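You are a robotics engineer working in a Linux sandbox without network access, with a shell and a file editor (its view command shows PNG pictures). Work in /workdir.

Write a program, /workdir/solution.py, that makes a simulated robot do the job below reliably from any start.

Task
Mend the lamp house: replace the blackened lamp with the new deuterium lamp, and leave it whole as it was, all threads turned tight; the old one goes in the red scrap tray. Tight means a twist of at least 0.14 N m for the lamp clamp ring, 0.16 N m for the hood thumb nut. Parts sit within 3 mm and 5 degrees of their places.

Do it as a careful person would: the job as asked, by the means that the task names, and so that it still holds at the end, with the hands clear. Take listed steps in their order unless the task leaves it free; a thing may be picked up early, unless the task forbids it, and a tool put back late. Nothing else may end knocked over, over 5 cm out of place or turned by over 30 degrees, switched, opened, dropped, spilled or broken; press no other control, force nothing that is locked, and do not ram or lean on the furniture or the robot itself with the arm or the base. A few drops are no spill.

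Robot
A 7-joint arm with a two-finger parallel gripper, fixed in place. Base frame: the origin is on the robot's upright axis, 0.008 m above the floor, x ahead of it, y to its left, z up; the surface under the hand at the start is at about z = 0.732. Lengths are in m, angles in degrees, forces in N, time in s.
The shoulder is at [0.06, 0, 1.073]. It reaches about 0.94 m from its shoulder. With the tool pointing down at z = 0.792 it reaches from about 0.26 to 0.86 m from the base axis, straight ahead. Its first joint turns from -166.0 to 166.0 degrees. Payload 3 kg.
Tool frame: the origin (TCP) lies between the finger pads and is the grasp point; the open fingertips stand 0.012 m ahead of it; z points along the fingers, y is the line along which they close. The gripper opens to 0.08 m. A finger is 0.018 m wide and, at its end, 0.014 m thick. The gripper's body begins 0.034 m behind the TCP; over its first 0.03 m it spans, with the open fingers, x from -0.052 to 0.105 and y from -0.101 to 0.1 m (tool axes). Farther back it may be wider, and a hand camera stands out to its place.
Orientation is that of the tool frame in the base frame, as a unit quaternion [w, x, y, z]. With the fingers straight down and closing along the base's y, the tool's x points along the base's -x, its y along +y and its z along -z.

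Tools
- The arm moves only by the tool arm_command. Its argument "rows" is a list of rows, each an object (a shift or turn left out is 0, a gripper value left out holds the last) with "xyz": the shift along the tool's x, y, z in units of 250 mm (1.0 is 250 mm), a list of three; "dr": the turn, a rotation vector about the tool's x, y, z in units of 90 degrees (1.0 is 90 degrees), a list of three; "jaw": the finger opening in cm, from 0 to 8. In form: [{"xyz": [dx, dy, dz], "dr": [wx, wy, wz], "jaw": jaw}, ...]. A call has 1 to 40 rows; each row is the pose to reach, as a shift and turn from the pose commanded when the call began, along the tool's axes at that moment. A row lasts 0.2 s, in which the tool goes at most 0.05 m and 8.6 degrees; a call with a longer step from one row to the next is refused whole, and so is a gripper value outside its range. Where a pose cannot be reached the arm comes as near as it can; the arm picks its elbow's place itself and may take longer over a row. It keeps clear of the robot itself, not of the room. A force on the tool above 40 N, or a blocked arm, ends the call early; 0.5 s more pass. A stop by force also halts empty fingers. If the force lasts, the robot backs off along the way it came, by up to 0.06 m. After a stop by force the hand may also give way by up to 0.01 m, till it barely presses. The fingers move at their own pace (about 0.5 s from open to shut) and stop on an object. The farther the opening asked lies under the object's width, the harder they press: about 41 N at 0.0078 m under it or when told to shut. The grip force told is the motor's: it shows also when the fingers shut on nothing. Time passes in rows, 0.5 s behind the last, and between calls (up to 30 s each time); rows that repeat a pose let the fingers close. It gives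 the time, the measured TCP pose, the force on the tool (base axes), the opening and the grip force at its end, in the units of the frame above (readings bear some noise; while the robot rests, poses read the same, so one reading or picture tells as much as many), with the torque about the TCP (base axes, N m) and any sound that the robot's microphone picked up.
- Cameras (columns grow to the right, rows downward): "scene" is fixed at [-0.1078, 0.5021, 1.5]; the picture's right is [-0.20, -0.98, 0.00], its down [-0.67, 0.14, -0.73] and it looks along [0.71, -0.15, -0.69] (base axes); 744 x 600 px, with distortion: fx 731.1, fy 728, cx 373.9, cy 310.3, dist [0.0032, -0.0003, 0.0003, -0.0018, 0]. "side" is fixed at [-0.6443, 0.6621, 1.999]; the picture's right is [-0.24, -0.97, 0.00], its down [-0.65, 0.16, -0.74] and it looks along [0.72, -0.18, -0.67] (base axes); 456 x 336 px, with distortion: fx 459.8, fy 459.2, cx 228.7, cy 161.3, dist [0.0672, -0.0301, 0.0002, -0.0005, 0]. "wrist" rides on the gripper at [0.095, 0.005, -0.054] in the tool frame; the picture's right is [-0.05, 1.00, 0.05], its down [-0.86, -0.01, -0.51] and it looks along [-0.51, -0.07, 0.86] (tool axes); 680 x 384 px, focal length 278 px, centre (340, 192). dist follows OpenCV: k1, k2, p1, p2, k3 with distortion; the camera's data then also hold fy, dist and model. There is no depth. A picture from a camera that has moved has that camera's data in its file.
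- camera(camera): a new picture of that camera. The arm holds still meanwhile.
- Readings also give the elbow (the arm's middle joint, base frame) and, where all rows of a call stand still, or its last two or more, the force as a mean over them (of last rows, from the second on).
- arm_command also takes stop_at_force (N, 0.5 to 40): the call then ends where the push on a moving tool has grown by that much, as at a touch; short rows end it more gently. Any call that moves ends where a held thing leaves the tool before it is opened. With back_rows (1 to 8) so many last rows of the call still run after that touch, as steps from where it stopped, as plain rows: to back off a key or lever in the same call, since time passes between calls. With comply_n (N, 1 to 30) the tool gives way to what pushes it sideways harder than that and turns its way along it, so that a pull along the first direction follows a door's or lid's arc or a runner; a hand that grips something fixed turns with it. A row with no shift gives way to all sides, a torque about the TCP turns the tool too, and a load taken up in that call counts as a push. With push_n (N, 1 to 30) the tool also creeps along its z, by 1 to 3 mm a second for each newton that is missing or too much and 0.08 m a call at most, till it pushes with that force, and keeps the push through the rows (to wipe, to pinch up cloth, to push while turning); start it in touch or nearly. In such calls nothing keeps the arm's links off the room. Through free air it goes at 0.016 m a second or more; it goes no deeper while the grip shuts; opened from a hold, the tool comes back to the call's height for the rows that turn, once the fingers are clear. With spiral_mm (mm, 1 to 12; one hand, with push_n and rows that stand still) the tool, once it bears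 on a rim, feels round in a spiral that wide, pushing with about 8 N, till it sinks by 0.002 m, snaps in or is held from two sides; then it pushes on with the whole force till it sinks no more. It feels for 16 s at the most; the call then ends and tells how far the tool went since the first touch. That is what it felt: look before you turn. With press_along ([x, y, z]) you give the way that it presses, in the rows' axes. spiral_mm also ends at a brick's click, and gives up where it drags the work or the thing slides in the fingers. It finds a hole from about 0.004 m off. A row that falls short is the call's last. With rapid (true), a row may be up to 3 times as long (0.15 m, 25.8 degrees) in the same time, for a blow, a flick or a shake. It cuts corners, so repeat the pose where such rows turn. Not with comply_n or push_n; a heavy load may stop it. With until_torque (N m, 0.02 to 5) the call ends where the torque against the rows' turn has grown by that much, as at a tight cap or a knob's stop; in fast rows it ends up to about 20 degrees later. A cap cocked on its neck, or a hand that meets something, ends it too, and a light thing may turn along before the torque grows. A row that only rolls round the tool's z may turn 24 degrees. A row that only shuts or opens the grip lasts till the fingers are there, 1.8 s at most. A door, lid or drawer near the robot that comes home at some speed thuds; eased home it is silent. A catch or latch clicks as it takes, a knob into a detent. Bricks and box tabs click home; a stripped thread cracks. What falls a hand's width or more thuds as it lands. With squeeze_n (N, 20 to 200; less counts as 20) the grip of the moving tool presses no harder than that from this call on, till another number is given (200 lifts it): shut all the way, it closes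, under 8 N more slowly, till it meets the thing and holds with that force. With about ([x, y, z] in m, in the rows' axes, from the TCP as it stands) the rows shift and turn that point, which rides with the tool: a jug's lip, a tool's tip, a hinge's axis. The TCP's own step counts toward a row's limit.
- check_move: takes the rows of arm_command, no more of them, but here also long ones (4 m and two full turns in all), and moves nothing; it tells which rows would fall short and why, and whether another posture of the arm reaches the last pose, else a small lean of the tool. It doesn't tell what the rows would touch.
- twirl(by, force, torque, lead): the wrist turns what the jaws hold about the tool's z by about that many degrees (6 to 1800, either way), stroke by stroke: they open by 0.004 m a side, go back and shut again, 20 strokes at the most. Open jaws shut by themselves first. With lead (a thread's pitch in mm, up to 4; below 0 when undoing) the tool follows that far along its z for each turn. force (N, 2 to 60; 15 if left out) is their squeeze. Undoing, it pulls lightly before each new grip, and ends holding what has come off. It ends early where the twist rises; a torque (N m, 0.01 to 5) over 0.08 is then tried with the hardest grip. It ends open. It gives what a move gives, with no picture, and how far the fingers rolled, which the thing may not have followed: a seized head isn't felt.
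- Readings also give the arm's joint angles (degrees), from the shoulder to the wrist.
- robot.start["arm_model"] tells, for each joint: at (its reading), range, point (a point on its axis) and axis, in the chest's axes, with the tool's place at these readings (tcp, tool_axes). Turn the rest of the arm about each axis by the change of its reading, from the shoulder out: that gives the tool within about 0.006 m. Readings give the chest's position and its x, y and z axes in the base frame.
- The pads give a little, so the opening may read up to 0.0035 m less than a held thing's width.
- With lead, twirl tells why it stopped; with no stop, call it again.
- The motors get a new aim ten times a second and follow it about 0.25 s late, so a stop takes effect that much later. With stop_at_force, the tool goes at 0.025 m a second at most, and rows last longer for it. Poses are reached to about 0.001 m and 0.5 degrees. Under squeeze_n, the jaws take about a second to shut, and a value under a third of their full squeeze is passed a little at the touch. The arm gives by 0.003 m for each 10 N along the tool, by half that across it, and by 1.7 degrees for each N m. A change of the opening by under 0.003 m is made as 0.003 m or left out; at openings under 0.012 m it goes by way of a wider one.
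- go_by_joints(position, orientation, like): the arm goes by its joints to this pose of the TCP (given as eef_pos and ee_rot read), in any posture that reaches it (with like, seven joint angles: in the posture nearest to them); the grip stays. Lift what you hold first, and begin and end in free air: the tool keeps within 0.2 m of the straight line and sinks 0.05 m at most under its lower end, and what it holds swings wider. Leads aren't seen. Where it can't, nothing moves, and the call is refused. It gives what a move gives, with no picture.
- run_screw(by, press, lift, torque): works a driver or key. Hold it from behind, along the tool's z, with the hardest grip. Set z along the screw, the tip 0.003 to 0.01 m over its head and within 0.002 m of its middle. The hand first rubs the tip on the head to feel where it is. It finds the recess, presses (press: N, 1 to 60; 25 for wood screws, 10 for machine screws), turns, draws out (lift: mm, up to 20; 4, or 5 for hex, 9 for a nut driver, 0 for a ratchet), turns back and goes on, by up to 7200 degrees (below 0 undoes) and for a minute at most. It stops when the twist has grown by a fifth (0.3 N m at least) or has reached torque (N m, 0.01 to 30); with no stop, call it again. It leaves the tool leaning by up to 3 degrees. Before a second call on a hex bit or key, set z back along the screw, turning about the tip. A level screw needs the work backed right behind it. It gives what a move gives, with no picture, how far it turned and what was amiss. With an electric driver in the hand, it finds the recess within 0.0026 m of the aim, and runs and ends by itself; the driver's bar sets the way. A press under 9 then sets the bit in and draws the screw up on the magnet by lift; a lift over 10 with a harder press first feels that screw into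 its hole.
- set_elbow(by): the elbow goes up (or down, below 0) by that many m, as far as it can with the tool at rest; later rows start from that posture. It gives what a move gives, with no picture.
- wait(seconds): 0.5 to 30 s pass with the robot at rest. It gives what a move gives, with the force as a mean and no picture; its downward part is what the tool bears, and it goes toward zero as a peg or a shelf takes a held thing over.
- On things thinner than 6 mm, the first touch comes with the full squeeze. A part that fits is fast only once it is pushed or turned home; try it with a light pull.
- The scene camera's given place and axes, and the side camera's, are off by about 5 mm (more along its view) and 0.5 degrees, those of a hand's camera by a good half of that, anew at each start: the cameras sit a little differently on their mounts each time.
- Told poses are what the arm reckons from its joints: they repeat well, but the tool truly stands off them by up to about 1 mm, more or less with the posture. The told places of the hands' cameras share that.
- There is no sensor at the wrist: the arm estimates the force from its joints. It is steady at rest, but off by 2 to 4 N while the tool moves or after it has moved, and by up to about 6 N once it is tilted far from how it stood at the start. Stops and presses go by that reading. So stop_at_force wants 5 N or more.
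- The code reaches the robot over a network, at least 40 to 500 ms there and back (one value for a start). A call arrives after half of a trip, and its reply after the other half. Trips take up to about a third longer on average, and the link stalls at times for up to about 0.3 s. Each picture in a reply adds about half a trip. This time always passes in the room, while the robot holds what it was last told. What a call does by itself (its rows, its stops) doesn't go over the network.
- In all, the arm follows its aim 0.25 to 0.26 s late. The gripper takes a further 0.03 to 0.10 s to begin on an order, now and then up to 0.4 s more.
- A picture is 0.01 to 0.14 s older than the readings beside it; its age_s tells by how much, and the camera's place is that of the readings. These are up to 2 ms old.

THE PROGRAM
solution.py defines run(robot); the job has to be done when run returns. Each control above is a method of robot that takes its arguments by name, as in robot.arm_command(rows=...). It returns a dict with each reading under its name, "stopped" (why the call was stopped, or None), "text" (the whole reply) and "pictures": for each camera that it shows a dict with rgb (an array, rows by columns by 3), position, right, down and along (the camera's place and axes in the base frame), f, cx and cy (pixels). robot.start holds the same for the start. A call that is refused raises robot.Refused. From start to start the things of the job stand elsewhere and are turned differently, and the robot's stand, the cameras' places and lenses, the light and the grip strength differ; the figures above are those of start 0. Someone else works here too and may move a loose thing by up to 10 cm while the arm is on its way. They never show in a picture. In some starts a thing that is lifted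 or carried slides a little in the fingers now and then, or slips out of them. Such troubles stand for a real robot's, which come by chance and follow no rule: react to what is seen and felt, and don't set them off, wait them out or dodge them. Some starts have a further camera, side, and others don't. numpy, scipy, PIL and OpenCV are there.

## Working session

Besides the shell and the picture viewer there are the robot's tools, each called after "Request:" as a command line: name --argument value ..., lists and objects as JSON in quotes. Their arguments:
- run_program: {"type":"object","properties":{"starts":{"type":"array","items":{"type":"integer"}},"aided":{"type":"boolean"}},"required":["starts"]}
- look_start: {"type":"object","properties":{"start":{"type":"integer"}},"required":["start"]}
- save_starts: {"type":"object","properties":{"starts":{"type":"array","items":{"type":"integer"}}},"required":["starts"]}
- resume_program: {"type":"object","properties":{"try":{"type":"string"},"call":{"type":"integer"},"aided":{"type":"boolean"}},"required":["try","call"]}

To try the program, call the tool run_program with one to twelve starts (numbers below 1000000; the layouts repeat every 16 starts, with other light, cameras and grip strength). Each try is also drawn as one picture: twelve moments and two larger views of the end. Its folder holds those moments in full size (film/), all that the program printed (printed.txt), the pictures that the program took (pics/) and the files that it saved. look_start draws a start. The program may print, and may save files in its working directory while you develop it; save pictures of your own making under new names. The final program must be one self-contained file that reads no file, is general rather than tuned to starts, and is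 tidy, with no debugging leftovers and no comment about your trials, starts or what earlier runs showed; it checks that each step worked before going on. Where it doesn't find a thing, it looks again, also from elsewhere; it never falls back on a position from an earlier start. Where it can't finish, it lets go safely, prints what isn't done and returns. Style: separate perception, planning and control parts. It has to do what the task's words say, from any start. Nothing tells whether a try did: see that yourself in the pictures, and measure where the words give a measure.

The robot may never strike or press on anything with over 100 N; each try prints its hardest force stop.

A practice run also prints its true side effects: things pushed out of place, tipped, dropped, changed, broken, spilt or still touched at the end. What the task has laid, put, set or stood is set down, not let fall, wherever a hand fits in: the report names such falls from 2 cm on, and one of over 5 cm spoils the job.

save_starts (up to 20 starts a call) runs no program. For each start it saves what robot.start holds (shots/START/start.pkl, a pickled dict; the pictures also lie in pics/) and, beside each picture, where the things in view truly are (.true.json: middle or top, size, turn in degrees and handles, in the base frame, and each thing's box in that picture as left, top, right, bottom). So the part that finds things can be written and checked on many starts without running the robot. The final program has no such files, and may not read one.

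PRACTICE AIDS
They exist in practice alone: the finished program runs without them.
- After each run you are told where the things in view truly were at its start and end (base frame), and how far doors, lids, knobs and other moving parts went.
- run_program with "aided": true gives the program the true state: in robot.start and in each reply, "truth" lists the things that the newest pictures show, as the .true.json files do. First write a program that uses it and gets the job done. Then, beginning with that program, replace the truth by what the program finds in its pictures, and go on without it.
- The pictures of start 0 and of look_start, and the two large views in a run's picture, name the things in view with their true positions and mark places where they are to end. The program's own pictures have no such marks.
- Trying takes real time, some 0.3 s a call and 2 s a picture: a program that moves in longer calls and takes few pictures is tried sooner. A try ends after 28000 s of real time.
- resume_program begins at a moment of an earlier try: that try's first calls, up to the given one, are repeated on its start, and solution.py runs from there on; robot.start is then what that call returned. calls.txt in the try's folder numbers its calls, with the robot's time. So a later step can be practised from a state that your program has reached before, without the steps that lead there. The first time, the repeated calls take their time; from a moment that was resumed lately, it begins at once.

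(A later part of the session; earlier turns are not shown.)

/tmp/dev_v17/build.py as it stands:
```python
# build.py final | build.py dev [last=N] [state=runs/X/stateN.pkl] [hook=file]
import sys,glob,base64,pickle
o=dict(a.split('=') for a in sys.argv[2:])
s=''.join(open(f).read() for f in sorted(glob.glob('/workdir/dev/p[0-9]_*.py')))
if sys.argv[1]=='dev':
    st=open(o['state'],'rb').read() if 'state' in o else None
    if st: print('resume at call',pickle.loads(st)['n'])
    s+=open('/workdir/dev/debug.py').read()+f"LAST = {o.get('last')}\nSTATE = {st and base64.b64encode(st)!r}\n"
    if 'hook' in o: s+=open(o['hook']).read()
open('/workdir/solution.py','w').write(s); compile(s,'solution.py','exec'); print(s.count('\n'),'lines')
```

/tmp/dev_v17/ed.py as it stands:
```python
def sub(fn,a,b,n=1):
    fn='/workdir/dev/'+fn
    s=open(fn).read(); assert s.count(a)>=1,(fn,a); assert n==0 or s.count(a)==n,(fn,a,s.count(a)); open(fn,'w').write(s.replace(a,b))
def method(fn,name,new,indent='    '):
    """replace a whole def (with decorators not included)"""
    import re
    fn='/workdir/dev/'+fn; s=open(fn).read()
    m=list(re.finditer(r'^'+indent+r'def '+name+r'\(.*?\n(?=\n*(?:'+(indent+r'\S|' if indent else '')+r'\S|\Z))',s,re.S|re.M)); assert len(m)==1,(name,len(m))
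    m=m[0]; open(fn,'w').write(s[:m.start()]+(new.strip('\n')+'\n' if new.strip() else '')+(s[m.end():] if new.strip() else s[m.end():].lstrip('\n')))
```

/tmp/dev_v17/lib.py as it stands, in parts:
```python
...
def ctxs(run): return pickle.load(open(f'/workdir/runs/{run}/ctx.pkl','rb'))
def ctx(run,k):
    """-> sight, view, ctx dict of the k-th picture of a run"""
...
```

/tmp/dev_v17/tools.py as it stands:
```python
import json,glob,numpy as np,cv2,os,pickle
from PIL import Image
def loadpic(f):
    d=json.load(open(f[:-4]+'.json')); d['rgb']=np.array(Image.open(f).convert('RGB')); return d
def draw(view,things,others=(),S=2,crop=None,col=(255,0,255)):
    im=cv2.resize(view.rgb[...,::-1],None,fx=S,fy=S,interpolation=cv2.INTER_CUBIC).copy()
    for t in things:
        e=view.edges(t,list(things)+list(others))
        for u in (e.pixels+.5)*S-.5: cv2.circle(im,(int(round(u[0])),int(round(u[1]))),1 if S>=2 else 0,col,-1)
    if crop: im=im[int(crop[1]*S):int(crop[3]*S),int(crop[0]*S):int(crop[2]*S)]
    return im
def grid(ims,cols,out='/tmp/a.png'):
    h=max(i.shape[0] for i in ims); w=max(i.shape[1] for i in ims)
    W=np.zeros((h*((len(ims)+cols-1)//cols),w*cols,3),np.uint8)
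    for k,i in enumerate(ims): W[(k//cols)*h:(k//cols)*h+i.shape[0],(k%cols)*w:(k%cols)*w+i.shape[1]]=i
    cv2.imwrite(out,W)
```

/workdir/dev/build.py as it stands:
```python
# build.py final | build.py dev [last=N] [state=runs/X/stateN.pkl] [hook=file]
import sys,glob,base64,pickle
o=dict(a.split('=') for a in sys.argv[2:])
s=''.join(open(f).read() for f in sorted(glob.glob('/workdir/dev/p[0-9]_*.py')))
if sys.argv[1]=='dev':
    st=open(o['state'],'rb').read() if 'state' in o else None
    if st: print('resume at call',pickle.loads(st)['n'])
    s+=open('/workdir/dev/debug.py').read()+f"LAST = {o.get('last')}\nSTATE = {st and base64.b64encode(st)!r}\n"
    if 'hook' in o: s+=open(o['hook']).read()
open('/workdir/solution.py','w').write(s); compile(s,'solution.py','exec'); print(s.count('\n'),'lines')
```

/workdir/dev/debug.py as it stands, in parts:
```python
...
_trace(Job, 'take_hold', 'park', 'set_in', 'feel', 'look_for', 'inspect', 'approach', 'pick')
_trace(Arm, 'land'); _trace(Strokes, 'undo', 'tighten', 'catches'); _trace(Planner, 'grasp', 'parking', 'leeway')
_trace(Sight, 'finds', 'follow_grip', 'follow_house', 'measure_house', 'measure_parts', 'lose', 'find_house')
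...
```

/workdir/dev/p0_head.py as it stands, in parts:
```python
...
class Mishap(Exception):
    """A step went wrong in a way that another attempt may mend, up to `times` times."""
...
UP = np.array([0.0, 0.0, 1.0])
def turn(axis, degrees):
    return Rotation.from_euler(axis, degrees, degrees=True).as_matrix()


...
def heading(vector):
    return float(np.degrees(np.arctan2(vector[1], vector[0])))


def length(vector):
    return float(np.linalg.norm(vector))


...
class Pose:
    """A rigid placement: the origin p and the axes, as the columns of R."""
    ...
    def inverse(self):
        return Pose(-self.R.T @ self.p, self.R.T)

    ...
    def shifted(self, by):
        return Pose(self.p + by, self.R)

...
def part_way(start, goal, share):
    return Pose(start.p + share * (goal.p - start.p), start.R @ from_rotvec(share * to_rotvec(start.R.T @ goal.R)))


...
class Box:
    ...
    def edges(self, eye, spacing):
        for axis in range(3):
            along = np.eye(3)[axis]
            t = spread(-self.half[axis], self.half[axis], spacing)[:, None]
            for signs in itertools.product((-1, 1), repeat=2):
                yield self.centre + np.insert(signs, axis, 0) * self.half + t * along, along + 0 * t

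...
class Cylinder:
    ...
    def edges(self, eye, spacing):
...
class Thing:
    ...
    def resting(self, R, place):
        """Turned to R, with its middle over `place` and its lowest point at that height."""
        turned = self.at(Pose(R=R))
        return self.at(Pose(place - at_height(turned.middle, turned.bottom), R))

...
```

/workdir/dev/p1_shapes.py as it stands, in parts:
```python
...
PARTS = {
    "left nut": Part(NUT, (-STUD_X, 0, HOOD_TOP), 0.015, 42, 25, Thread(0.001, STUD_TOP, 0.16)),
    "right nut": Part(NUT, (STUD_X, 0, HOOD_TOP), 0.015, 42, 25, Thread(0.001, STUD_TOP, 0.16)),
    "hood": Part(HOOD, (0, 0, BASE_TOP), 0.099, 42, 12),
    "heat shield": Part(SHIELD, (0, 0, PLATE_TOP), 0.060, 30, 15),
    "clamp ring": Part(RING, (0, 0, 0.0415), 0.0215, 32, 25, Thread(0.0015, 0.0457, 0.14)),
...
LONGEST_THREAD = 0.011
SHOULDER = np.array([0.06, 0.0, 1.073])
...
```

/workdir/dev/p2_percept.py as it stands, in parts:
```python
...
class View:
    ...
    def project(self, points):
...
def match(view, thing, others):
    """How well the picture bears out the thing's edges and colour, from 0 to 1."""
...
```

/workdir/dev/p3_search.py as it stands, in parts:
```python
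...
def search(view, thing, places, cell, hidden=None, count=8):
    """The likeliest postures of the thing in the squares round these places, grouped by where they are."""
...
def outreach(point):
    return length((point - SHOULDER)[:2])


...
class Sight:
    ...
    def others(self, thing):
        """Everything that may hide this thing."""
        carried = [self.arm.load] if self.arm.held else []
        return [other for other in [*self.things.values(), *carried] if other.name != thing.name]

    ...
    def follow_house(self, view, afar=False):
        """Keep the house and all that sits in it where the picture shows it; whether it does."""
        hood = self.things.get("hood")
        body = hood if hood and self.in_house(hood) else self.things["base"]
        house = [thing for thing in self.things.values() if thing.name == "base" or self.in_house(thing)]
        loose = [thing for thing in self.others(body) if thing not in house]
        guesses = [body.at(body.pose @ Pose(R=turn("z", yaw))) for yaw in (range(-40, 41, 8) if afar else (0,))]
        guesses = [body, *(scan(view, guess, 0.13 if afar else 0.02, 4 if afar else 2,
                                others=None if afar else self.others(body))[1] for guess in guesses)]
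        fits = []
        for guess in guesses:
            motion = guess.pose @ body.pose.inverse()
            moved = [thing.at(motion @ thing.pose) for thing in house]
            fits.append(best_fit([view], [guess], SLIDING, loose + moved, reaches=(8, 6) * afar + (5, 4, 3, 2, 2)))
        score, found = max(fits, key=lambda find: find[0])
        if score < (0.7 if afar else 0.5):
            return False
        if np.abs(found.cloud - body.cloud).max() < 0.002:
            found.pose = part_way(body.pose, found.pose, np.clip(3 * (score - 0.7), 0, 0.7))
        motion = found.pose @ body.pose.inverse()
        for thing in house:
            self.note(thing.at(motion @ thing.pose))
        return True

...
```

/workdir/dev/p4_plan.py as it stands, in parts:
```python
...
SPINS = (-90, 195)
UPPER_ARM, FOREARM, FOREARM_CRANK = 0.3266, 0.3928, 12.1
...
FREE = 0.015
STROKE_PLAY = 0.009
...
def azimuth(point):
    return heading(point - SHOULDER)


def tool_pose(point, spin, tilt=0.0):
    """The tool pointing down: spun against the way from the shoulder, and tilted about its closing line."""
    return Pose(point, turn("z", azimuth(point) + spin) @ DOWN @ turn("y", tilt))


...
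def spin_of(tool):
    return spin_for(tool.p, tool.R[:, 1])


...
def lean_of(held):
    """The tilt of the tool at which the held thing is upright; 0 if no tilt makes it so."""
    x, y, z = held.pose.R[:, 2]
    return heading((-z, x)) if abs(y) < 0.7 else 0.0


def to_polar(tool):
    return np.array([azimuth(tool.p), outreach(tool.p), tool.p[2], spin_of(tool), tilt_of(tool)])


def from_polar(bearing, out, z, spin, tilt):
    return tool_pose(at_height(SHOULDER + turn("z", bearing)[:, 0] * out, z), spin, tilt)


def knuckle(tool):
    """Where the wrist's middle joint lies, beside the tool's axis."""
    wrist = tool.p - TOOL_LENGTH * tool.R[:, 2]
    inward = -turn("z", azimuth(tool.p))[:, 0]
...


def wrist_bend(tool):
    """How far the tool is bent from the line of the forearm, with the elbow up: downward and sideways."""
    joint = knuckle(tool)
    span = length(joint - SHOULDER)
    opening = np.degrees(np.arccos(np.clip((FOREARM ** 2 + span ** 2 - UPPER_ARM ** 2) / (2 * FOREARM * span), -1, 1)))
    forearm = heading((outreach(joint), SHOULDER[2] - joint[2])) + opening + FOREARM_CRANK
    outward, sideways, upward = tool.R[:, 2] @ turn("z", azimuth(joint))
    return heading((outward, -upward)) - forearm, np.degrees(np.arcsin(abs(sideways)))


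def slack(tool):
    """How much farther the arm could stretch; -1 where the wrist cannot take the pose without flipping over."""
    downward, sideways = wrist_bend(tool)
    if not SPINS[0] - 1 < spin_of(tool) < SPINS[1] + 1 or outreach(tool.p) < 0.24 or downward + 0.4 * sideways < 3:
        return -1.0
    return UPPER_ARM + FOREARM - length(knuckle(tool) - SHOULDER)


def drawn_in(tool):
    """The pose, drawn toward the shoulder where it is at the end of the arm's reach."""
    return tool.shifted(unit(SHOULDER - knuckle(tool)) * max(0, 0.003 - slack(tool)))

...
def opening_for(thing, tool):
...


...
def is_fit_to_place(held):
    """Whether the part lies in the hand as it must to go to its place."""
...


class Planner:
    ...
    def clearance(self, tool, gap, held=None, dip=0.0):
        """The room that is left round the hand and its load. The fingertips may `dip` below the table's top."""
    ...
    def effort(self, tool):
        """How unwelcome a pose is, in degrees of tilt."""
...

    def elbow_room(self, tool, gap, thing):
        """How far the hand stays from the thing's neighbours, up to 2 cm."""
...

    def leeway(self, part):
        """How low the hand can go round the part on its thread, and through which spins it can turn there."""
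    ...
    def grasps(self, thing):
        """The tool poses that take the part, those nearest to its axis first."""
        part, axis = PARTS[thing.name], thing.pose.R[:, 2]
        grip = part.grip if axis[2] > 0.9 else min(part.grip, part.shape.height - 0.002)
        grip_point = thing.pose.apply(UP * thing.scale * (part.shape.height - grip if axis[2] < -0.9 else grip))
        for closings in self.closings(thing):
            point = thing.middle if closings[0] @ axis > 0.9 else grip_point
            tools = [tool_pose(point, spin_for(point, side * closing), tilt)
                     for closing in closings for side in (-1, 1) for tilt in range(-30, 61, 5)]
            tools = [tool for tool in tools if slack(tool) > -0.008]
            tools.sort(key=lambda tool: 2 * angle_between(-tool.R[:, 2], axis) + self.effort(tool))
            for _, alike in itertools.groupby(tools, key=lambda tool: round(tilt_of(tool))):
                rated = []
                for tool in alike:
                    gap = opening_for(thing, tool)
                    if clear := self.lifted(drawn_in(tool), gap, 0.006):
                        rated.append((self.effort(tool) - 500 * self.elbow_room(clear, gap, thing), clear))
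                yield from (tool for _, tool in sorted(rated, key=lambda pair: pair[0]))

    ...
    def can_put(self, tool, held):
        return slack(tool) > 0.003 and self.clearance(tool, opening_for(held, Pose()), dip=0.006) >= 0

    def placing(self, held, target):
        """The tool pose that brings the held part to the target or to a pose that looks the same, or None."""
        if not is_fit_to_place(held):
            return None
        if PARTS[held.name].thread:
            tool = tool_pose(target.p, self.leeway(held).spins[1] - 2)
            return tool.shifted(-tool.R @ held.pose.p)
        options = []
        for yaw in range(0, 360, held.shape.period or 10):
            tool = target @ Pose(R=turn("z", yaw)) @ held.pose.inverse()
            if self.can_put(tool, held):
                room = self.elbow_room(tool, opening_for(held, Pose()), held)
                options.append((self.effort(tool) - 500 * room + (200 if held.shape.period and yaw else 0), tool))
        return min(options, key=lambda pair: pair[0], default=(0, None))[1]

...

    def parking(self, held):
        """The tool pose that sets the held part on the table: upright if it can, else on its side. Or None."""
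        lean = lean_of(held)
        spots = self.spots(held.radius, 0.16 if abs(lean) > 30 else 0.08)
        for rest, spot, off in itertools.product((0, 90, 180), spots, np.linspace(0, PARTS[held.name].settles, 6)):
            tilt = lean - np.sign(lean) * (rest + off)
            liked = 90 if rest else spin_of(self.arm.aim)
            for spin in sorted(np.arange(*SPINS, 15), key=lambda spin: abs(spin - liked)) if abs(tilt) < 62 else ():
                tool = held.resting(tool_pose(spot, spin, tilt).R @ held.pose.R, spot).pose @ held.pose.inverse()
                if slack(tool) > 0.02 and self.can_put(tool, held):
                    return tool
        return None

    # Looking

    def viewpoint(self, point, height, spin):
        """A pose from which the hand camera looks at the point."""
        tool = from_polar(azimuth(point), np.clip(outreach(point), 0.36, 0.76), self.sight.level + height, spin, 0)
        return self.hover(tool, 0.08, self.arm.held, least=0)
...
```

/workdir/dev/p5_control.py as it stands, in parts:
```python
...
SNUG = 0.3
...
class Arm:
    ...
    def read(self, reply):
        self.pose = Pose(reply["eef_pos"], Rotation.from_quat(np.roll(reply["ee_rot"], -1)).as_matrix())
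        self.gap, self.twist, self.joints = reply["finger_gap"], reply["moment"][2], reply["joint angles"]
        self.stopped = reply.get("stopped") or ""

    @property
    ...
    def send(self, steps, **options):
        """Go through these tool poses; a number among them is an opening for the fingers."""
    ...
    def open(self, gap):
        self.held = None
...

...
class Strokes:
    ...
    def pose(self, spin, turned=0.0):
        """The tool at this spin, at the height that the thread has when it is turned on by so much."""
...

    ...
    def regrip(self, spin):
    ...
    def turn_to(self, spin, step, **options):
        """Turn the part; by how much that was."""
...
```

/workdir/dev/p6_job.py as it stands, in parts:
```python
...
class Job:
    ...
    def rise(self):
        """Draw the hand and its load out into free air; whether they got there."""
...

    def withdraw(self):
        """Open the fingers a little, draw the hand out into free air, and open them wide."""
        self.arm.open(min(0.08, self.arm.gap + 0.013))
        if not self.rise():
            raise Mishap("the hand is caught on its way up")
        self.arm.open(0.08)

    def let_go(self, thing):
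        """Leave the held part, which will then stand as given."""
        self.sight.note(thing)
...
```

```bash
cd /workdir && python3 - <<'EOF'
exec(open('/workdir/dev/ed.py').read())
P='p4_plan.py'
method(P,'wrist_bend','''
def wrist_allows(tool):
    """Whether the wrist can take the pose with the elbow up, within its range and without flipping over."""
    joint = knuckle(tool)
    span = length(joint - SHOULDER)
    opening = np.degrees(np.arccos(np.clip((FOREARM ** 2 + span ** 2 - UPPER_ARM ** 2) / (2 * FOREARM * span), -1, 1)))
    pitch = heading((outreach(joint), SHOULDER[2] - joint[2])) + opening + FOREARM_CRANK
    _, sideways, upward = tool.R[:, 2] @ turn("z", azimuth(joint)) @ turn("y", pitch)
    roll = spin_of(tool) + heading((-upward, sideways))
    return 0.4 * abs(sideways) - upward > 0.05 and SPINS[0] - 15 < roll < SPINS[1] + 8
''','')
method(P,'slack','''
def slack(tool):
    """How much farther the arm could stretch."""
    return UPPER_ARM + FOREARM - length(knuckle(tool) - SHOULDER)


def reaches(tool, spare):
    """Whether the arm can take the pose with so much slack to spare."""
    return (SPINS[0] - 1 < spin_of(tool) < SPINS[1] + 1 and outreach(tool.p) > 0.24
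            and slack(tool) > spare and wrist_allows(tool))
''','')
sub(P,"def reaches(","def in_reach(")
sub(P,"if slack(tool) > -0.008]","if in_reach(tool, -0.008)]")
sub(P,"return slack(tool) > 0.003 and","return in_reach(tool, 0.003) and")
method(P,'route','''
    def waypoint(self, bearing, out, z, spin, tilt):
        """The polar pose, straightened, drawn in and raised until the arm can pass through it."""
        while True:
            tool = from_polar(bearing, out, z, spin, tilt)
            if abs(tilt) > 1 and not wrist_allows(tool):
                tilt *= 0.75
            elif slack(tool) < 0.006 and out > 0.4:
                out -= 0.01 - slack(tool)
            elif (free := self.clearance(tool, self.arm.gap, self.arm.held)) < FREE:
                z += FREE - free + 0.008
            else:
                return bearing, out, z, spin, tilt

    def route(self, goal):
        """A path round the arm's axis and over whatever is in the way: low with a load, high without."""
        start, end = to_polar(self.arm.aim), to_polar(goal)
        distance, turning = length((goal.p - self.arm.aim.p)[:2]), np.abs(end - start)[[0, 3, 4]].sum()
        stations = np.linspace(start, end, int(max(distance / 0.02, turning / 8)) + 2)
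        low, high = sorted((start[2], end[2]))
        stations[1:-1, 2] = low if self.arm.held else high + min(0.025, 0.2 * distance)
        count = np.arange(len(stations))
        for _ in range(2):
            stations[:, 2] = np.max(stations[:, 2] - 0.015 * np.abs(count - count[:, None]), axis=1)
            for station in stations[1:-1]:
                station[:] = self.waypoint(*station)
        return [from_polar(*station) for station in stations[1:-1]] + [goal]
''')
method(P,'placing','''
    def placing(self, held, target):
        """The tool pose that brings the held part to the target (a round part at any turn), or None."""
        if not is_fit_to_place(held):
            return None
        if PARTS[held.name].thread:
            tool = tool_pose(target.p, self.leeway(held).spins[1] - 2)
            return tool.shifted(-tool.R @ held.pose.p)
        gap, yaws = opening_for(held, Pose()), (0,) if held.shape.period else range(0, 360, 10)
        tools = (target @ Pose(R=turn("z", yaw)) @ held.pose.inverse() for yaw in yaws)
        return min((tool for tool in tools if self.can_put(tool, held)),
                   key=lambda tool: self.effort(tool) - 500 * self.elbow_room(tool, gap, held), default=None)
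''')
method(P,'parking','''
    def parking(self, held):
        """The tool pose that sets the held part on the table: upright if it can, else on its side. Or None.

        A boxy part is left where the hand can take it either way round.
        """
        lean = lean_of(held)
        spots = self.spots(held.radius, 0.16 if abs(lean) > 30 else 0.08)
        spins = [spin for spin in range(*SPINS, 15) if not held.shape.boxy or abs(spin - np.mean(SPINS)) > 45]
        for rest, spot, off in itertools.product((0, 90, 180), spots, np.linspace(0, PARTS[held.name].settles, 6)):
            tilt = lean - np.sign(lean) * (rest + off)
            liked = 90 if rest else spin_of(self.arm.aim)
            for spin in sorted(spins, key=lambda spin: abs(spin - liked)) if abs(tilt) < 62 else ():
                tool = held.resting(tool_pose(spot, spin, tilt).R @ held.pose.R, spot).pose @ held.pose.inverse()
                if slack(tool) > 0.02 and self.can_put(tool, held):
                    return tool
        return None
''')
sub('p3_search.py','''        if np.abs(found.cloud - body.cloud).max() < 0.002:
            found.pose = part_way(body.pose, found.pose, np.clip(3 * (score - 0.7), 0, 0.7))
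''','''        if np.abs(found.cloud - body.cloud).max() < 0.002 or match(view, body, self.others(body)) > score - 0.15:
            trust = min(3 * (score - 0.7), 3 * (view.edges(body, self.others(body)).share - 0.25))
            found.pose = part_way(body.pose, found.pose, np.clip(trust, 0, 0.7))
''')
C='p5_control.py'
sub(C,'''        self.stopped = reply.get("stopped") or ""
''','''        self.gripping, self.stopped = reply["grip_force"] > 5, reply.get("stopped") or ""
''')
method(C,'tighten','''
    def proves_tight(self):
        """Let go with the arm at rest: the drop in the twist is what the part bore. If it was too little, hold again."""
        twist = self.arm.twist
        self.arm.send([self.width + STROKE_PLAY])
        if twist - self.arm.twist > self.thread.tight + 0.05:
            return True
        self.arm.send([0.0])
        return False

    def tighten(self):
        """Run the part down, in small steps once it feels snug, until it proves tight; the height of its foot then."""
        top, steps, idle = self.foot[2], 0, []
        while self.foot[2] > top - LONGEST_THREAD:
            spin = spin_of(self.arm.aim)
            if spin < self.low + 3 or not idle:
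                self.regrip(self.high)
                idle.append(self.arm.twist)
            elif steps:
                self.turn_to(spin - 3, 4)
                steps -= 1
                if self.arm.twist - np.median(idle) > self.thread.tight + 0.06:
                    if self.proves_tight():
                        return self.foot[2]
                    steps += 2
            else:
                self.turn_to(self.low, 8, until_torque=SNUG)
                if self.arm.stopped or self.arm.twist - np.median(idle) > SNUG:
                    steps = 7
                else:
                    idle.append(self.arm.twist)
        raise Mishap(f"the {self.name} does not come tight")
''')
method('p6_job.py','withdraw','''
    def withdraw(self):
        """Loosen the grip, draw the hand out into free air, and open it wide."""
        if self.arm.gripping or self.arm.held:
            self.arm.open(min(0.08, self.arm.gap + 0.013))
        if not self.rise():
            raise Mishap("the hand is caught on its way up")
        self.arm.open(0.08)
''')
sub('debug.py',"'undo', 'tighten', 'catches'","'undo', 'tighten', 'catches', 'proves_tight'")
EOF
cat > dev/tw.py <<'EOF'
# release tests during tightening: before>after (x100), and calls used
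import sys,re
for run in sys.argv[1:]:
    o=[];mz=[]
    for l in open(f'/workdir/runs/{run}/log.txt'):
        m=re.search(r'Mz=(\S+) gap=(\S+) g=(\S+)',l)
        if m: mz.append(round(float(m[1])*100))
        if 'catches' in l: t=[]; n=len(mz)
        if 'proves_tight' in l: t.append(str(mz[-2]-mz[-1] if 'True' in l else mz[-3]-mz[-2]))
        if ' tighten ' in l: o.append(f"({' '.join(t)}) n{len(mz)-n} {l.split('tighten')[1].split('cpu')[0].replace('-> 0.','').strip()}")
    print(run[4:],' | '.join(o))
EOF
python3 dev/plan_test.py job | cut -c40-330; for r in 019_start5 019_start7 019_start10 019_start14; do echo == $r; grep -B2 -A40 "slipped" runs/$r/log.txt | grep -E "left the|slipped|look_for|gap=0\.[0-9] " | sed -E 's/ +/ /g' | cut -c1-200; done
```

```text
(-54, -20) (True, ['g:s-37/t0/r0.64', 'P:s-38/t0/r0.73']) ('new lamp', (True, ['g:s-44/t0/r0.60', 'P:s-46/t0/r0.64']))
(-70, -36) (True, ['g:s-53/t-5/r0.73', 'P:s-34/t-5/r0.80']) ('new lamp', (True, ['g:s-26/t0/r0.68', 'P:s-61/t0/r0.73']))
0(-50, -16) (True, ['g:s-33/t-10/r0.70', 'P:s-3/t-10/r0.82']) ('new lamp', (True, ['g:s1/t-10/r0.56', 'k:s91/t-5/r0.56', 'g:s-89/t55/r0.56', 'k:s60/t-40/r0.56', 'g:s56/t0/r0.56', 'P:s58/t0/r0.70']))
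(-66, -34) (True, ['g:s-48/t0/r0.62', 'P:s-44/t0/r0.73']) ('new lamp', (True, ['g:s-21/t0/r0.54', 'P:s-56/t0/r0.62']))
(-64, -30) (True, ['g:s-47/t0/r0.69', 'P:s-44/t0/r0.74']) ('new lamp', (True, ['g:s-34/t0/r0.60', 'P:s-52/t0/r0.69']))
1(-56, -22) (True, ['g:s-39/t0/r0.58', 'P:s-40/t0/r0.72']) ('new lamp', (True, ['g:s-41/t0/r0.64', 'P:s-43/t0/r0.58']))
(-40, -6) (True, ['g:s-23/t0/r0.64', 'P:s-26/t0/r0.76']) ('new lamp', (True, ['g:s-28/t0/r0.60', 'P:s-24/t0/r0.64']))
2(-64, -32) (True, ['g:s-47/t0/r0.72', 'P:s-46/t0/r0.79']) ('new lamp', (True, ['g:s182/t40/r0.89', 'k:s134/t40/r0.68', 'g:s137/t0/r0.69', 'P:s125/t0/r0.72']))
(-84, -48) (True, ['g:s-66/t0/r0.69', 'P:s-67/t0/r0.78']) ('new lamp', (True, ['g:s-67/t0/r0.69', 'P:s-74/t0/r0.69']))
(-46, -12) (True, ['g:s-28/t0/r0.65', 'P:s-30/t0/r0.76']) ('new lamp', (True, ['g:s-17/t-20/r0.85', 'P:s-41/t-20/r0.65']))
9(-84, -52) (True, ['g:s-68/t0/r0.69', 'P:s-70/t0/r0.75']) ('new lamp', (True, ['g:s-73/t0/r0.67', 'P:s-68/t0/r0.69']))
.0(-90, -56) (True, ['g:s-73/t0/r0.72', 'P:s-76/t0/r0.80']) ('new lamp', (True, ['g:s-73/t0/r0.73', 'P:s-80/t0/r0.72']))
1(-70, -34) (True, ['g:s-51/t0/r0.69', 'P:s-53/t0/r0.72']) ('new lamp', (True, ['g:s-58/t0/r0.73', 'P:s-54/t0/r0.69']))
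.5(-50, -16) (True, ['g:s-32/t0/r0.69', 'P:s-35/t0/r0.78']) ('new lamp', (True, ['g:s-61/t0/r0.73', 'P:s-40/t0/r0.69']))
0(-46, -14) (True, ['g:s-30/t0/r0.62', 'P:s-25/t0/r0.70']) ('new lamp', (True, ['g:s-18/t0/r0.73', 'P:s-40/t0/r0.62']))
.6(-70, -38) (True, ['g:s-54/t-15/r0.74', 'P:s-17/t-15/r0.83']) ('new lamp', (True, ['g:s-23/t-5/r0.80', 'P:s-66/t-5/r0.74']))
== 019_start5
[105 t=252] . 28 {'stop_at_force': 14} [629.0 98.7 895.8] spin=96 tilt=0 e=[0.0 0.0 0.0] F=[0.4 -0.3 -0.7] Mz=-0.18 gap=0.0 g=28.1 stopped in row 7: the held thing left the tool; the commanded pose is
[105 t=252] pick hood MISHAP the hood slipped out of the fingers
[115 t=264] look_for hood@[628.9 98.9 796.3] yaw=-74.1 tilt=0.0 -> hood@[627.5 98.6 772.4] yaw=-74.4 tilt=0.0 cpu=3.8
[294 t=603] . 16 [487.0 256.9 809.2] spin=-37 tilt=0 e=[0.0 0.0 0.0] F=[0.4 -0.7 0.9] Mz=-0.24 gap=0.0 g=27.7 stopped in row 6: the held thing left the tool; the commanded pose is 
[294 t=603] approach base MISHAP the clamp ring slipped out of the fingers
[303 t=618] look_for clamp ring@[487.2 256.9 788.2] yaw=-37.6 tilt=0.0 -> clamp ring@[439.3 301.1 746.9] yaw=-0.0 tilt=0.0 cpu=3.4
== 019_start7
[137 t=340] . 22 {'stop_at_force': 14} [495.2 568.4 886.8] spin=88 tilt=-0 e=[0.0 0.0 0.0] F=[0.6 0.0 -1.0] Mz=-0.06 gap=37.8 g=0.1 stopped in row 15: the held thing left the tool; the commanded pose 
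[137 t=340] pick heat shield MISHAP the heat shield slipped out of the fingers
[145 t=349] look_for heat shield@[495.2 568.2 828.8] yaw=-39.5 tilt=0.2 -> heat shield@[494.5 568.5 774.7] yaw=-39.3 tilt=0.0 cpu=0.4
== 019_start10
[114 t=250] . 28 {'stop_at_force': 14} [522.7 504.3 917.6] spin=67 tilt=0 e=[0.0 0.0 0.0] F=[-0.1 -0.6 1.6] Mz=0.13 gap=0.0 g=26.3 stopped in row 16: the held thing left the tool; the commanded pose i
[114 t=250] pick hood MISHAP the hood slipped out of the fingers
[122 t=258] look_for hood@[522.5 504.3 821.0] yaw=-65.7 tilt=0.1 -> hood@[522.7 504.0 760.2] yaw=-65.8 tilt=0.0 cpu=4.5
== 019_start14
[465 t=894] . 33 [423.6 464.0 808.1] spin=-21 tilt=0 e=[0.0 0.0 0.0] F=[1.1 0.2 0.4] Mz=0.04 gap=0.0 g=33.1 stopped in row 4: the held thing left the tool; the commanded pose is 
[465 t=894] approach base MISHAP the left nut slipped out of the fingers
[473 t=905] look_for left nut@[424.2 464.3 793.8] yaw=-14.5 tilt=0.2 -> left nut@[423.5 477.6 730.7] yaw=-0.0 tilt=0.0 cpu=3.0
```

```bash
cd /workdir && python3 dev/build.py dev && cp -r dev /tmp/dev_v21
```

```text
2045 lines
```

Request:
run_program --starts '[7,19,20,22,23,24,27,28,29,30,34,17]' --aided true

```text
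start 7: the program ran to its end; ended at 1278 s after 525 calls; force stops 0; side effects: none; picture: runs/021_start7/film.png
truly, at the start (base frame, m): new deuterium lamp middle [0.456, 0.808, 0.775], turned 72.0 degrees; lamp hood middle [0.495, 0.569, 0.82], turned -39.0 degrees; hood thumb nut middle [0.455, 0.601, 0.858], turned -39.0 degrees; hood thumb nut middle [0.534, 0.537, 0.858], turned -39.0 degrees; red scrap tray top [0.748, 0.395, 0.748], turned -31.0 degrees; lamp house base middle [0.497, 0.567, 0.8], turned -39.0 degrees; lamp holder middle [0.348, 0.718, 0.756], turned -77.0 degrees
truly, at the end (base frame, m): new deuterium lamp middle [0.495, 0.571, 0.809], turned 2.0 degrees; lamp hood middle [0.495, 0.571, 0.82], turned -40.0 degrees; hood thumb nut middle [0.456, 0.604, 0.858], turned -124.0 degrees; hood thumb nut middle [0.534, 0.538, 0.858], turned 163.0 degrees; blackened lamp middle [0.748, 0.395, 0.779], turned -51.0 degrees; red scrap tray top [0.748, 0.395, 0.748], turned -31.0 degrees; lamp house base middle [0.497, 0.569, 0.8], turned -40.0 degrees
0@0/0s 1@24/56s Trouble: the left nut slipped out of the fingers.
2@71/176s 3@114/292s 4@130/325s 5@147/358s 6@259/570s 7@279/606s 8@315/681s 9@400/880s 10@419/916s 11@438/954s 12@479/1108s 13@518/1264s The lamp house is mended.

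start 19: the program ran to its end; ended at 1098 s after 543 calls; force stops 0; side effects: none; picture: runs/021_start19/film.png
truly, at the start (base frame, m): new deuterium lamp middle [0.073, 0.542, 0.761], turned 99.0 degrees; lamp hood middle [0.102, 0.62, 0.806], turned -7.0 degrees; hood thumb nut middle [0.052, 0.626, 0.844], turned -7.0 degrees; hood thumb nut middle [0.153, 0.613, 0.846], turned -83.0 degrees; red scrap tray top [0.401, 0.652, 0.735], turned 14.0 degrees; red scrap tray middle [0.401, 0.652, 0.745], turned 14.0 degrees; lamp house base middle [0.105, 0.619, 0.787], turned -7.0 degrees
truly, at the end (base frame, m): new deuterium lamp middle [0.101, 0.621, 0.795], turned 63.0 degrees; lamp hood middle [0.101, 0.621, 0.806], turned -7.0 degrees; hood thumb nut middle [0.051, 0.627, 0.844], turned -104.0 degrees; hood thumb nut middle [0.152, 0.614, 0.844], turned 75.0 degrees; blackened lamp middle [0.402, 0.654, 0.765], turned -36.0 degrees; red scrap tray top [0.401, 0.652, 0.735], turned 14.0 degrees; lamp house base middle [0.104, 0.62, 0.787], turned -7.0 degrees; lamp holder middle [-0.144, 0.662, 0.742], turned 36.0 degrees
0@0/0s 1@25/56s 2@66/149s 3@97/217s 4@113/245s 5@130/273s 6@275/491s 7@295/521s 8@314/550s 9@422/760s 10@441/791s 11@462/826s 12@499/960s 13@536/1088s The lamp house is mended.

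start 20: the program ran to its end; ended at 1124 s after 508 calls; force stops 0; side effects: none; picture: runs/021_start20/film.png
truly, at the start (base frame, m): new deuterium lamp middle [0.322, 0.537, 0.765], turned -101.0 degrees; lamp hood middle [0.393, 0.609, 0.811], turned -30.0 degrees; hood thumb nut middle [0.348, 0.635, 0.851], turned 142.0 degrees; hood thumb nut middle [0.438, 0.583, 0.85], turned -30.0 degrees; red scrap tray top [0.645, 0.459, 0.738], turned -40.0 degrees
truly, at the end (base frame, m): new deuterium lamp middle [0.393, 0.609, 0.8], turned -121.0 degrees; lamp hood middle [0.393, 0.609, 0.811], turned -30.0 degrees; hood thumb nut middle [0.348, 0.635, 0.85], turned -171.0 degrees; hood thumb nut middle [0.438, 0.582, 0.85], turned -25.0 degrees; blackened lamp middle [0.645, 0.46, 0.769], turned -53.0 degrees; red scrap tray top [0.646, 0.459, 0.738], turned -40.0 degrees; lamp house base middle [0.396, 0.607, 0.791], turned -30.0 degrees
0@0/0s 1@24/55s 2@65/150s 3@111/264s 4@127/293s 5@143/321s 6@252/496s 7@270/526s 8@289/556s 9@371/726s 10@390/758s 11@409/793s 12@461/963s 13@501/1113s The lamp house is mended.

start 22: the program ran to its end; ended at 1036 s after 464 calls; force stops 0; side effects: none; picture: runs/021_start22/film.png
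truly, at the start (base frame, m): new deuterium lamp middle [0.433, 0.47, 0.771], turned 1.0 degrees; lamp hood middle [0.604, 0.336, 0.816], turned -36.0 degrees; hood thumb nut middle [0.563, 0.367, 0.855], turned 76.0 degrees; hood thumb nut middle [0.646, 0.306, 0.856], turned -73.0 degrees; red scrap tray top [0.805, 0.165, 0.743], turned -63.0 degrees; lamp house base middle [0.607, 0.334, 0.796], turned -36.0 degrees; red scrap tray middle [0.805, 0.165, 0.754], turned -63.0 degrees
truly, at the end (base frame, m): new deuterium lamp middle [0.604, 0.337, 0.805], turned -15.0 degrees; lamp hood middle [0.605, 0.337, 0.816], turned -36.0 degrees; hood thumb nut middle [0.563, 0.367, 0.855], turned 84.0 degrees; hood thumb nut middle [0.646, 0.306, 0.855], turned -166.0 degrees; blackened lamp middle [0.804, 0.165, 0.774], turned -53.0 degrees; red scrap tray top [0.805, 0.165, 0.743], turned -63.0 degrees; lamp house base middle [0.607, 0.335, 0.796], turned -36.0 degrees
0@0/0s 1@25/57s 2@66/156s 3@101/235s 4@117/265s 5@134/294s 6@231/452s 7@249/483s 8@268/515s 9@342/667s 10@361/699s 11@380/734s 12@419/883s 13@457/1025s The lamp house is mended.

start 23: the program ran to its end; ended at 1126 s after 541 calls; force stops 0; side effects: none; picture: runs/021_start23/film.png
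truly, at the start (base frame, m): new deuterium lamp middle [0.456, 0.808, 0.775], turned 72.0 degrees; lamp hood middle [0.495, 0.569, 0.82], turned -39.0 degrees; hood thumb nut middle [0.455, 0.601, 0.858], turned -39.0 degrees; hood thumb nut middle [0.534, 0.537, 0.858], turned -39.0 degrees; red scrap tray top [0.748, 0.395, 0.748], turned -31.0 degrees
truly, at the end (base frame, m): new deuterium lamp middle [0.495, 0.567, 0.809], turned 4.0 degrees; lamp hood middle [0.495, 0.567, 0.82], turned -39.0 degrees; hood thumb nut middle [0.456, 0.599, 0.858], turned -101.0 degrees; hood thumb nut middle [0.535, 0.534, 0.858], turned 155.0 degrees; blackened lamp middle [0.748, 0.393, 0.779], turned -61.0 degrees; red scrap tray top [0.748, 0.395, 0.748], turned -31.0 degrees; lamp house base middle [0.498, 0.565, 0.8], turned -39.0 degrees
0@0/0s 1@25/52s 2@69/154s 3@112/257s Trouble: the hood slipped out of the fingers.
4@145/308s 5@161/335s 6@273/507s 7@291/536s 8@327/599s 9@417/768s 10@436/798s 11@456/832s 12@495/971s 13@533/1114s The lamp house is mended.

start 24: the program ran to its end; ended at 978 s after 494 calls; force stops 0; side effects: none; picture: runs/021_start24/film.png
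truly, at the start (base frame, m): new deuterium lamp middle [0.254, 0.662, 0.775], turned -86.0 degrees; lamp hood middle [0.429, 0.582, 0.822], turned -53.0 degrees; hood thumb nut middle [0.396, 0.625, 0.863], turned 136.0 degrees; hood thumb nut middle [0.461, 0.539, 0.864], turned 104.0 degrees; red scrap tray top [0.69, 0.466, 0.746], turned -27.0 degrees
truly, at the end (base frame, m): new deuterium lamp middle [0.429, 0.583, 0.81], turned -109.0 degrees; lamp hood middle [0.43, 0.583, 0.822], turned -53.0 degrees; hood thumb nut middle [0.396, 0.625, 0.862], turned 36.0 degrees; hood thumb nut middle [0.462, 0.54, 0.862], turned 59.0 degrees; blackened lamp middle [0.691, 0.463, 0.778], turned -77.0 degrees; red scrap tray top [0.691, 0.466, 0.746], turned -27.0 degrees; lamp house base middle [0.431, 0.58, 0.801], turned -53.0 degrees
0@0/0s 1@25/52s 2@63/138s 3@94/208s 4@110/236s 5@126/263s 6@217/411s 7@235/441s 8@254/471s 9@331/624s 10@350/655s 11@369/687s 12@406/807s 13@487/967s The lamp house is mended.

start 27: the program ran to its end; ended at 1113 s after 537 calls; force stops 0; side effects: none; picture: runs/021_start27/film.png
truly, at the start (base frame, m): new deuterium lamp middle [0.167, 0.722, 0.767], turned 177.0 degrees; lamp hood middle [0.354, 0.66, 0.813], turned -52.0 degrees; hood thumb nut middle [0.322, 0.701, 0.854], turned -81.0 degrees; hood thumb nut middle [0.386, 0.619, 0.852], turned -52.0 degrees; red scrap tray top [0.622, 0.569, 0.739], turned -36.0 degrees; lamp house base middle [0.356, 0.657, 0.792], turned -52.0 degrees; lamp holder middle [0.242, 0.767, 0.747], turned -66.0 degrees
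truly, at the end (base frame, m): new deuterium lamp middle [0.354, 0.66, 0.801], turned 125.0 degrees; lamp hood middle [0.354, 0.66, 0.813], turned -52.0 degrees; hood thumb nut middle [0.321, 0.701, 0.852], turned -24.0 degrees; hood thumb nut middle [0.385, 0.618, 0.852], turned 91.0 degrees; blackened lamp middle [0.623, 0.572, 0.77], turned -56.0 degrees; red scrap tray top [0.622, 0.57, 0.739], turned -36.0 degrees; lamp house base middle [0.355, 0.657, 0.792], turned -52.0 degrees
0@0/0s 1@24/50s 2@58/124s 3@98/218s 4@114/246s 5@130/272s 6@254/469s 7@272/498s 8@291/527s 9@398/743s 10@417/773s 11@437/804s 12@484/945s 13@530/1101s The lamp house is mended.

start 28: the program ran to its end; ended at 990 s after 487 calls; force stops 0; side effects: none; picture: runs/021_start28/film.png
truly, at the start (base frame, m): new deuterium lamp middle [0.181, 0.715, 0.775], turned -85.0 degrees; lamp hood middle [0.421, 0.588, 0.822], turned -38.0 degrees; hood thumb nut middle [0.38, 0.62, 0.861], turned -38.0 degrees; hood thumb nut middle [0.463, 0.556, 0.863], turned -127.0 degrees; red scrap tray top [0.646, 0.421, 0.747], turned -53.0 degrees
truly, at the end (base frame, m): new deuterium lamp middle [0.421, 0.588, 0.81], turned -103.0 degrees; lamp hood middle [0.421, 0.588, 0.822], turned -38.0 degrees; hood thumb nut middle [0.38, 0.619, 0.861], turned -132.0 degrees; hood thumb nut middle [0.463, 0.555, 0.861], turned 111.0 degrees; blackened lamp middle [0.647, 0.419, 0.779], turned -63.0 degrees; red scrap tray top [0.646, 0.421, 0.747], turned -53.0 degrees; lamp house base middle [0.424, 0.585, 0.801], turned -38.0 degrees
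0@0/0s 1@26/55s 2@66/146s 3@97/214s 4@113/242s 5@129/268s 6@238/433s 7@258/463s 8@277/493s 9@361/661s 10@388/706s 11@407/738s 12@443/861s 13@480/979s The lamp house is mended.

start 29: the program ran to its end; ended at 1160 s after 542 calls; force stops 0; side effects: none; picture: runs/021_start29/film.png
truly, at the start (base frame, m): new deuterium lamp middle [0.449, 0.613, 0.762], turned -117.0 degrees; lamp hood middle [0.556, 0.482, 0.808], turned -33.0 degrees; hood thumb nut middle [0.512, 0.511, 0.85], turned -3.0 degrees; hood thumb nut middle [0.6, 0.453, 0.849], turned 65.0 degrees; red scrap tray top [0.789, 0.284, 0.734], turned -51.0 degrees
truly, at the end (base frame, m): new deuterium lamp middle [0.556, 0.483, 0.797], turned 180.0 degrees; lamp hood middle [0.556, 0.483, 0.808], turned -32.0 degrees; hood thumb nut middle [0.512, 0.511, 0.848], turned 121.0 degrees; hood thumb nut middle [0.6, 0.454, 0.848], turned -4.0 degrees; blackened lamp middle [0.789, 0.284, 0.766], turned -51.0 degrees; red scrap tray top [0.789, 0.284, 0.734], turned -51.0 degrees; lamp house base middle [0.559, 0.481, 0.788], turned -33.0 degrees
0@0/0s 1@24/53s 2@61/138s 3@101/232s 4@118/261s 5@134/289s 6@267/495s 7@287/526s 8@308/558s 9@408/765s 10@427/796s 11@446/829s 12@487/995s 13@535/1148s The lamp house is mended.

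start 30: the program ran to its end; ended at 1081 s after 530 calls; force stops 0; side effects: none; picture: runs/021_start30/film.png
truly, at the start (base frame, m): new deuterium lamp middle [0.498, 0.585, 0.761], turned -76.0 degrees; lamp hood middle [0.571, 0.355, 0.806], turned -40.0 degrees; hood thumb nut middle [0.532, 0.388, 0.845], turned -32.0 degrees; hood thumb nut middle [0.61, 0.322, 0.845], turned -87.0 degrees; red scrap tray top [0.741, 0.186, 0.735], turned -41.0 degrees
truly, at the end (base frame, m): new deuterium lamp middle [0.571, 0.354, 0.795], turned -97.0 degrees; lamp hood middle [0.571, 0.354, 0.806], turned -41.0 degrees; hood thumb nut middle [0.532, 0.388, 0.845], turned -68.0 degrees; hood thumb nut middle [0.609, 0.321, 0.845], turned -35.0 degrees; blackened lamp middle [0.743, 0.186, 0.765], turned -62.0 degrees; red scrap tray top [0.742, 0.187, 0.735], turned -41.0 degrees; lamp house base middle [0.573, 0.352, 0.787], turned -41.0 degrees; red scrap tray middle [0.742, 0.187, 0.745], turned -41.0 degrees
0@0/0s 1@25/57s 2@59/135s 3@93/214s 4@110/245s 5@126/274s 6@238/453s 7@256/484s 8@275/516s 9@385/719s 10@405/753s 11@425/790s 12@479/937s 13@523/1070s The lamp house is mended.

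start 34: the program ran to its end; ended at 1173 s after 554 calls; force stops 0; side effects: none; picture: runs/021_start34/film.png
truly, at the start (base frame, m): new deuterium lamp middle [0.39, 0.463, 0.748], turned 123.0 degrees; lamp hood middle [0.607, 0.44, 0.812], turned -39.0 degrees; hood thumb nut middle [0.565, 0.474, 0.852], turned -39.0 degrees; hood thumb nut middle [0.649, 0.407, 0.852], turned -39.0 degrees; red scrap tray top [0.838, 0.281, 0.736], turned -49.0 degrees
truly, at the end (base frame, m): new deuterium lamp middle [0.606, 0.441, 0.801], turned 89.0 degrees; lamp hood middle [0.606, 0.441, 0.812], turned -39.0 degrees; hood thumb nut middle [0.564, 0.475, 0.852], turned -147.0 degrees; hood thumb nut middle [0.647, 0.407, 0.852], turned 130.0 degrees; blackened lamp middle [0.84, 0.282, 0.769], turned -29.0 degrees; red scrap tray top [0.839, 0.281, 0.736], turned -49.0 degrees; lamp house base middle [0.608, 0.439, 0.791], turned -39.0 degrees; lamp holder middle [0.451, 0.548, 0.744], turned -36.0 degrees
0@0/0s 1@24/56s 2@67/159s 3@110/264s 4@126/293s 5@142/322s 6@242/476s 7@262/508s 8@316/600s 9@396/758s Trouble: the heat shield slipped out of the fingers.
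10@450/848s 11@469/883s 12@507/1021s 13@546/1161s The lamp house is mended.

start 17: the program ran to its end; ended at 1144 s after 515 calls; force stops 0; side effects: none; picture: runs/021_start17/film.png
truly, at the start (base frame, m): new deuterium lamp middle [0.365, 0.611, 0.772], turned 130.0 degrees; lamp hood middle [0.573, 0.519, 0.818], turned -53.0 degrees; hood thumb nut middle [0.541, 0.561, 0.858], turned -53.0 degrees; hood thumb nut middle [0.605, 0.477, 0.858], turned 42.0 degrees; red scrap tray top [0.777, 0.349, 0.744], turned -54.0 degrees
truly, at the end (base frame, m): new deuterium lamp middle [0.573, 0.517, 0.807], turned 108.0 degrees; lamp hood middle [0.573, 0.517, 0.818], turned -52.0 degrees; hood thumb nut middle [0.541, 0.559, 0.858], turned -164.0 degrees; hood thumb nut middle [0.605, 0.475, 0.858], turned -50.0 degrees; blackened lamp middle [0.78, 0.348, 0.776], turned -74.0 degrees; red scrap tray top [0.778, 0.349, 0.744], turned -54.0 degrees; lamp house base middle [0.575, 0.514, 0.798], turned -52.0 degrees
0@0/0s 1@24/56s 2@61/148s 3@98/242s 4@114/274s 5@131/306s 6@252/514s 7@270/547s 8@289/582s Trouble: the clamp ring slipped out of the fingers.
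9@402/819s 10@421/855s 11@440/892s 12@474/1010s 13@508/1131s The lamp house is mended.
```

```bash
cd /workdir && python3 dev/tw.py $(cd runs; ls -d 021_*); python3 - <<'EOF'
exec(open('/workdir/dev/lib.py').read())
run='021_start22'; C=ctxs(run); ims=[]
for k,c in enumerate(C):
    names=[t[0] for t in c['things']]
    print(k,c['held'] and c['held'][0],end=' | ') if 28<k<42 else 0
def crop(k,name,h=45):
    S,v,c=ctx(run,k); t=S.things.get(name) or S.arm.load; p=t.middle if name!='base' else t.pose.p+.045*UP
    x,y=v.project(p).astype(int); im=cv2.copyMakeBorder(v.rgb,h,h,h,h,0)[y:y+2*h,x:x+2*h]; return cv2.resize(im,(360,360),interpolation=cv2.INTER_CUBIC)
Image.fromarray(np.vstack([np.hstack([crop(30,'old lamp',60),crop(32,'base',60),crop(34,'old lamp',60)]),np.hstack([crop(35,'new lamp',60),crop(36,'new lamp',70),crop(39,'new lamp',60)])])).save('/tmp/lampclose.png')
EOF
```

```text
start17 (25) n71 7811 | (30) n14 8508 | (50) n14 8508
start19 (67) n88 7694 | (29) n16 8363 | (24) n16 8363
start20 (65) n62 7754 | (11 41) n31 8409 | (28) n20 8409
start22 (28) n54 7810 | (47) n18 8461 | (40) n18 8461
start23 (36) n60 7853 | (34) n19 8497 | (36) n18 8498
start24 (70) n57 7843 | (26) n15 8533 | (-1 -3 9 6 2 1 2 18 29) n59 8532
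start27 (44) n87 7759 | (36) n25 8436 | (35) n25 8435
start28 (22) n64 7850 | (27) n16 8537 | (24) n16 8537
start29 (65) n80 7708 | (32) n20 8384 | (38) n28 8383
start30 (18 16 54) n81 7713 | (1 0 -1 35) n33 8376 | (34) n23 8374
start34 (54) n58 7755 | (37) n18 8438 | (49) n18 8438
start7 (77) n64 7845 | (25) n21 8491 | (44) n18 8490
29 old lamp | 30 None | 31 None | 32 new lamp | 33 new lamp | 34 new lamp | 35 None | 36 None | 37 clamp ring | 38 clamp ring | 39 clamp ring | 40 None | 41 None | Traceback (most recent call last):
  File "<stdin>", line 9, in <module>
  File "<stdin>", line 8, in crop
cv2.error: OpenCV(4.12.0) /io/opencv/modules/imgproc/src/resize.cpp:4208: error: (-215:Assertion failed) !ssize.empty() in function 'resize'
```

View /workdir/runs/021_start34/film.png

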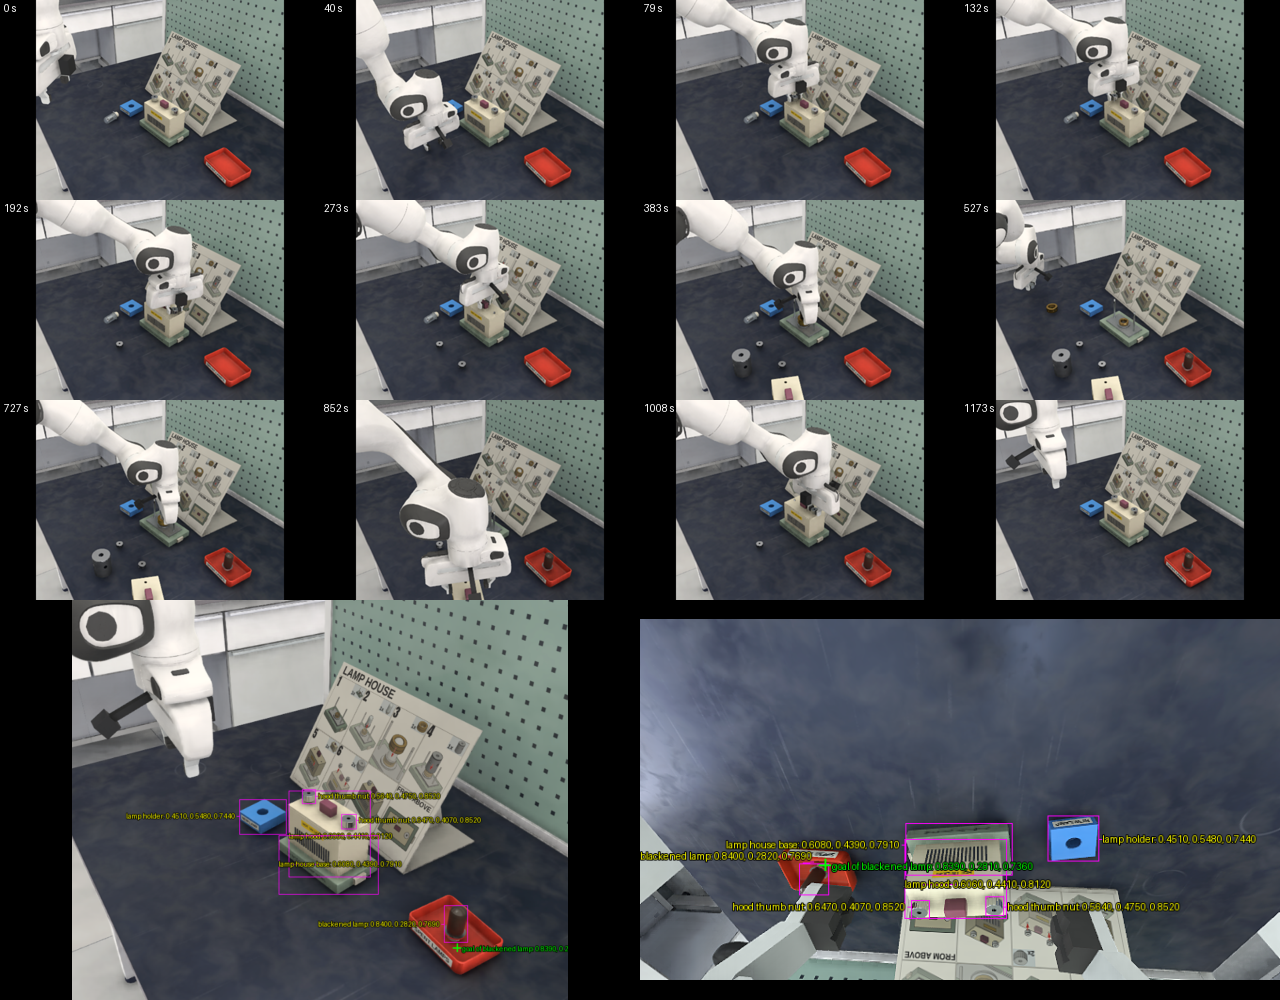

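```bash
cd /workdir && python3 - <<'EOF'
exec(open('/workdir/dev/lib.py').read())
def crop(run,k,name,h=45):
    S,v,c=ctx(run,k); t=S.things.get(name) or S.arm.load; p=t.middle if name!='base' else t.pose.p+.045*UP
    x,y=np.clip(v.project(p),0,v.size-1).astype(int); im=cv2.copyMakeBorder(v.rgb,h,h,h,h,0)[y:y+2*h,x:x+2*h]; return cv2.resize(im,(330,330),interpolation=cv2.INTER_CUBIC)
a='021_start22'; b='021_start34'
Image.fromarray(np.vstack([np.hstack([crop(a,26,'old lamp',70),crop(a,34,'base',60),crop(a,31,'new lamp',70),crop(a,35,'new lamp',70)]),np.hstack([crop(b,31,'new lamp',80),crop(b,35,'new lamp',80),crop(a,18,'heat shield',110),crop(a,5,'base',90)])])).save('/tmp/lampclose.png')
EOF
```

```text
(no output)
```

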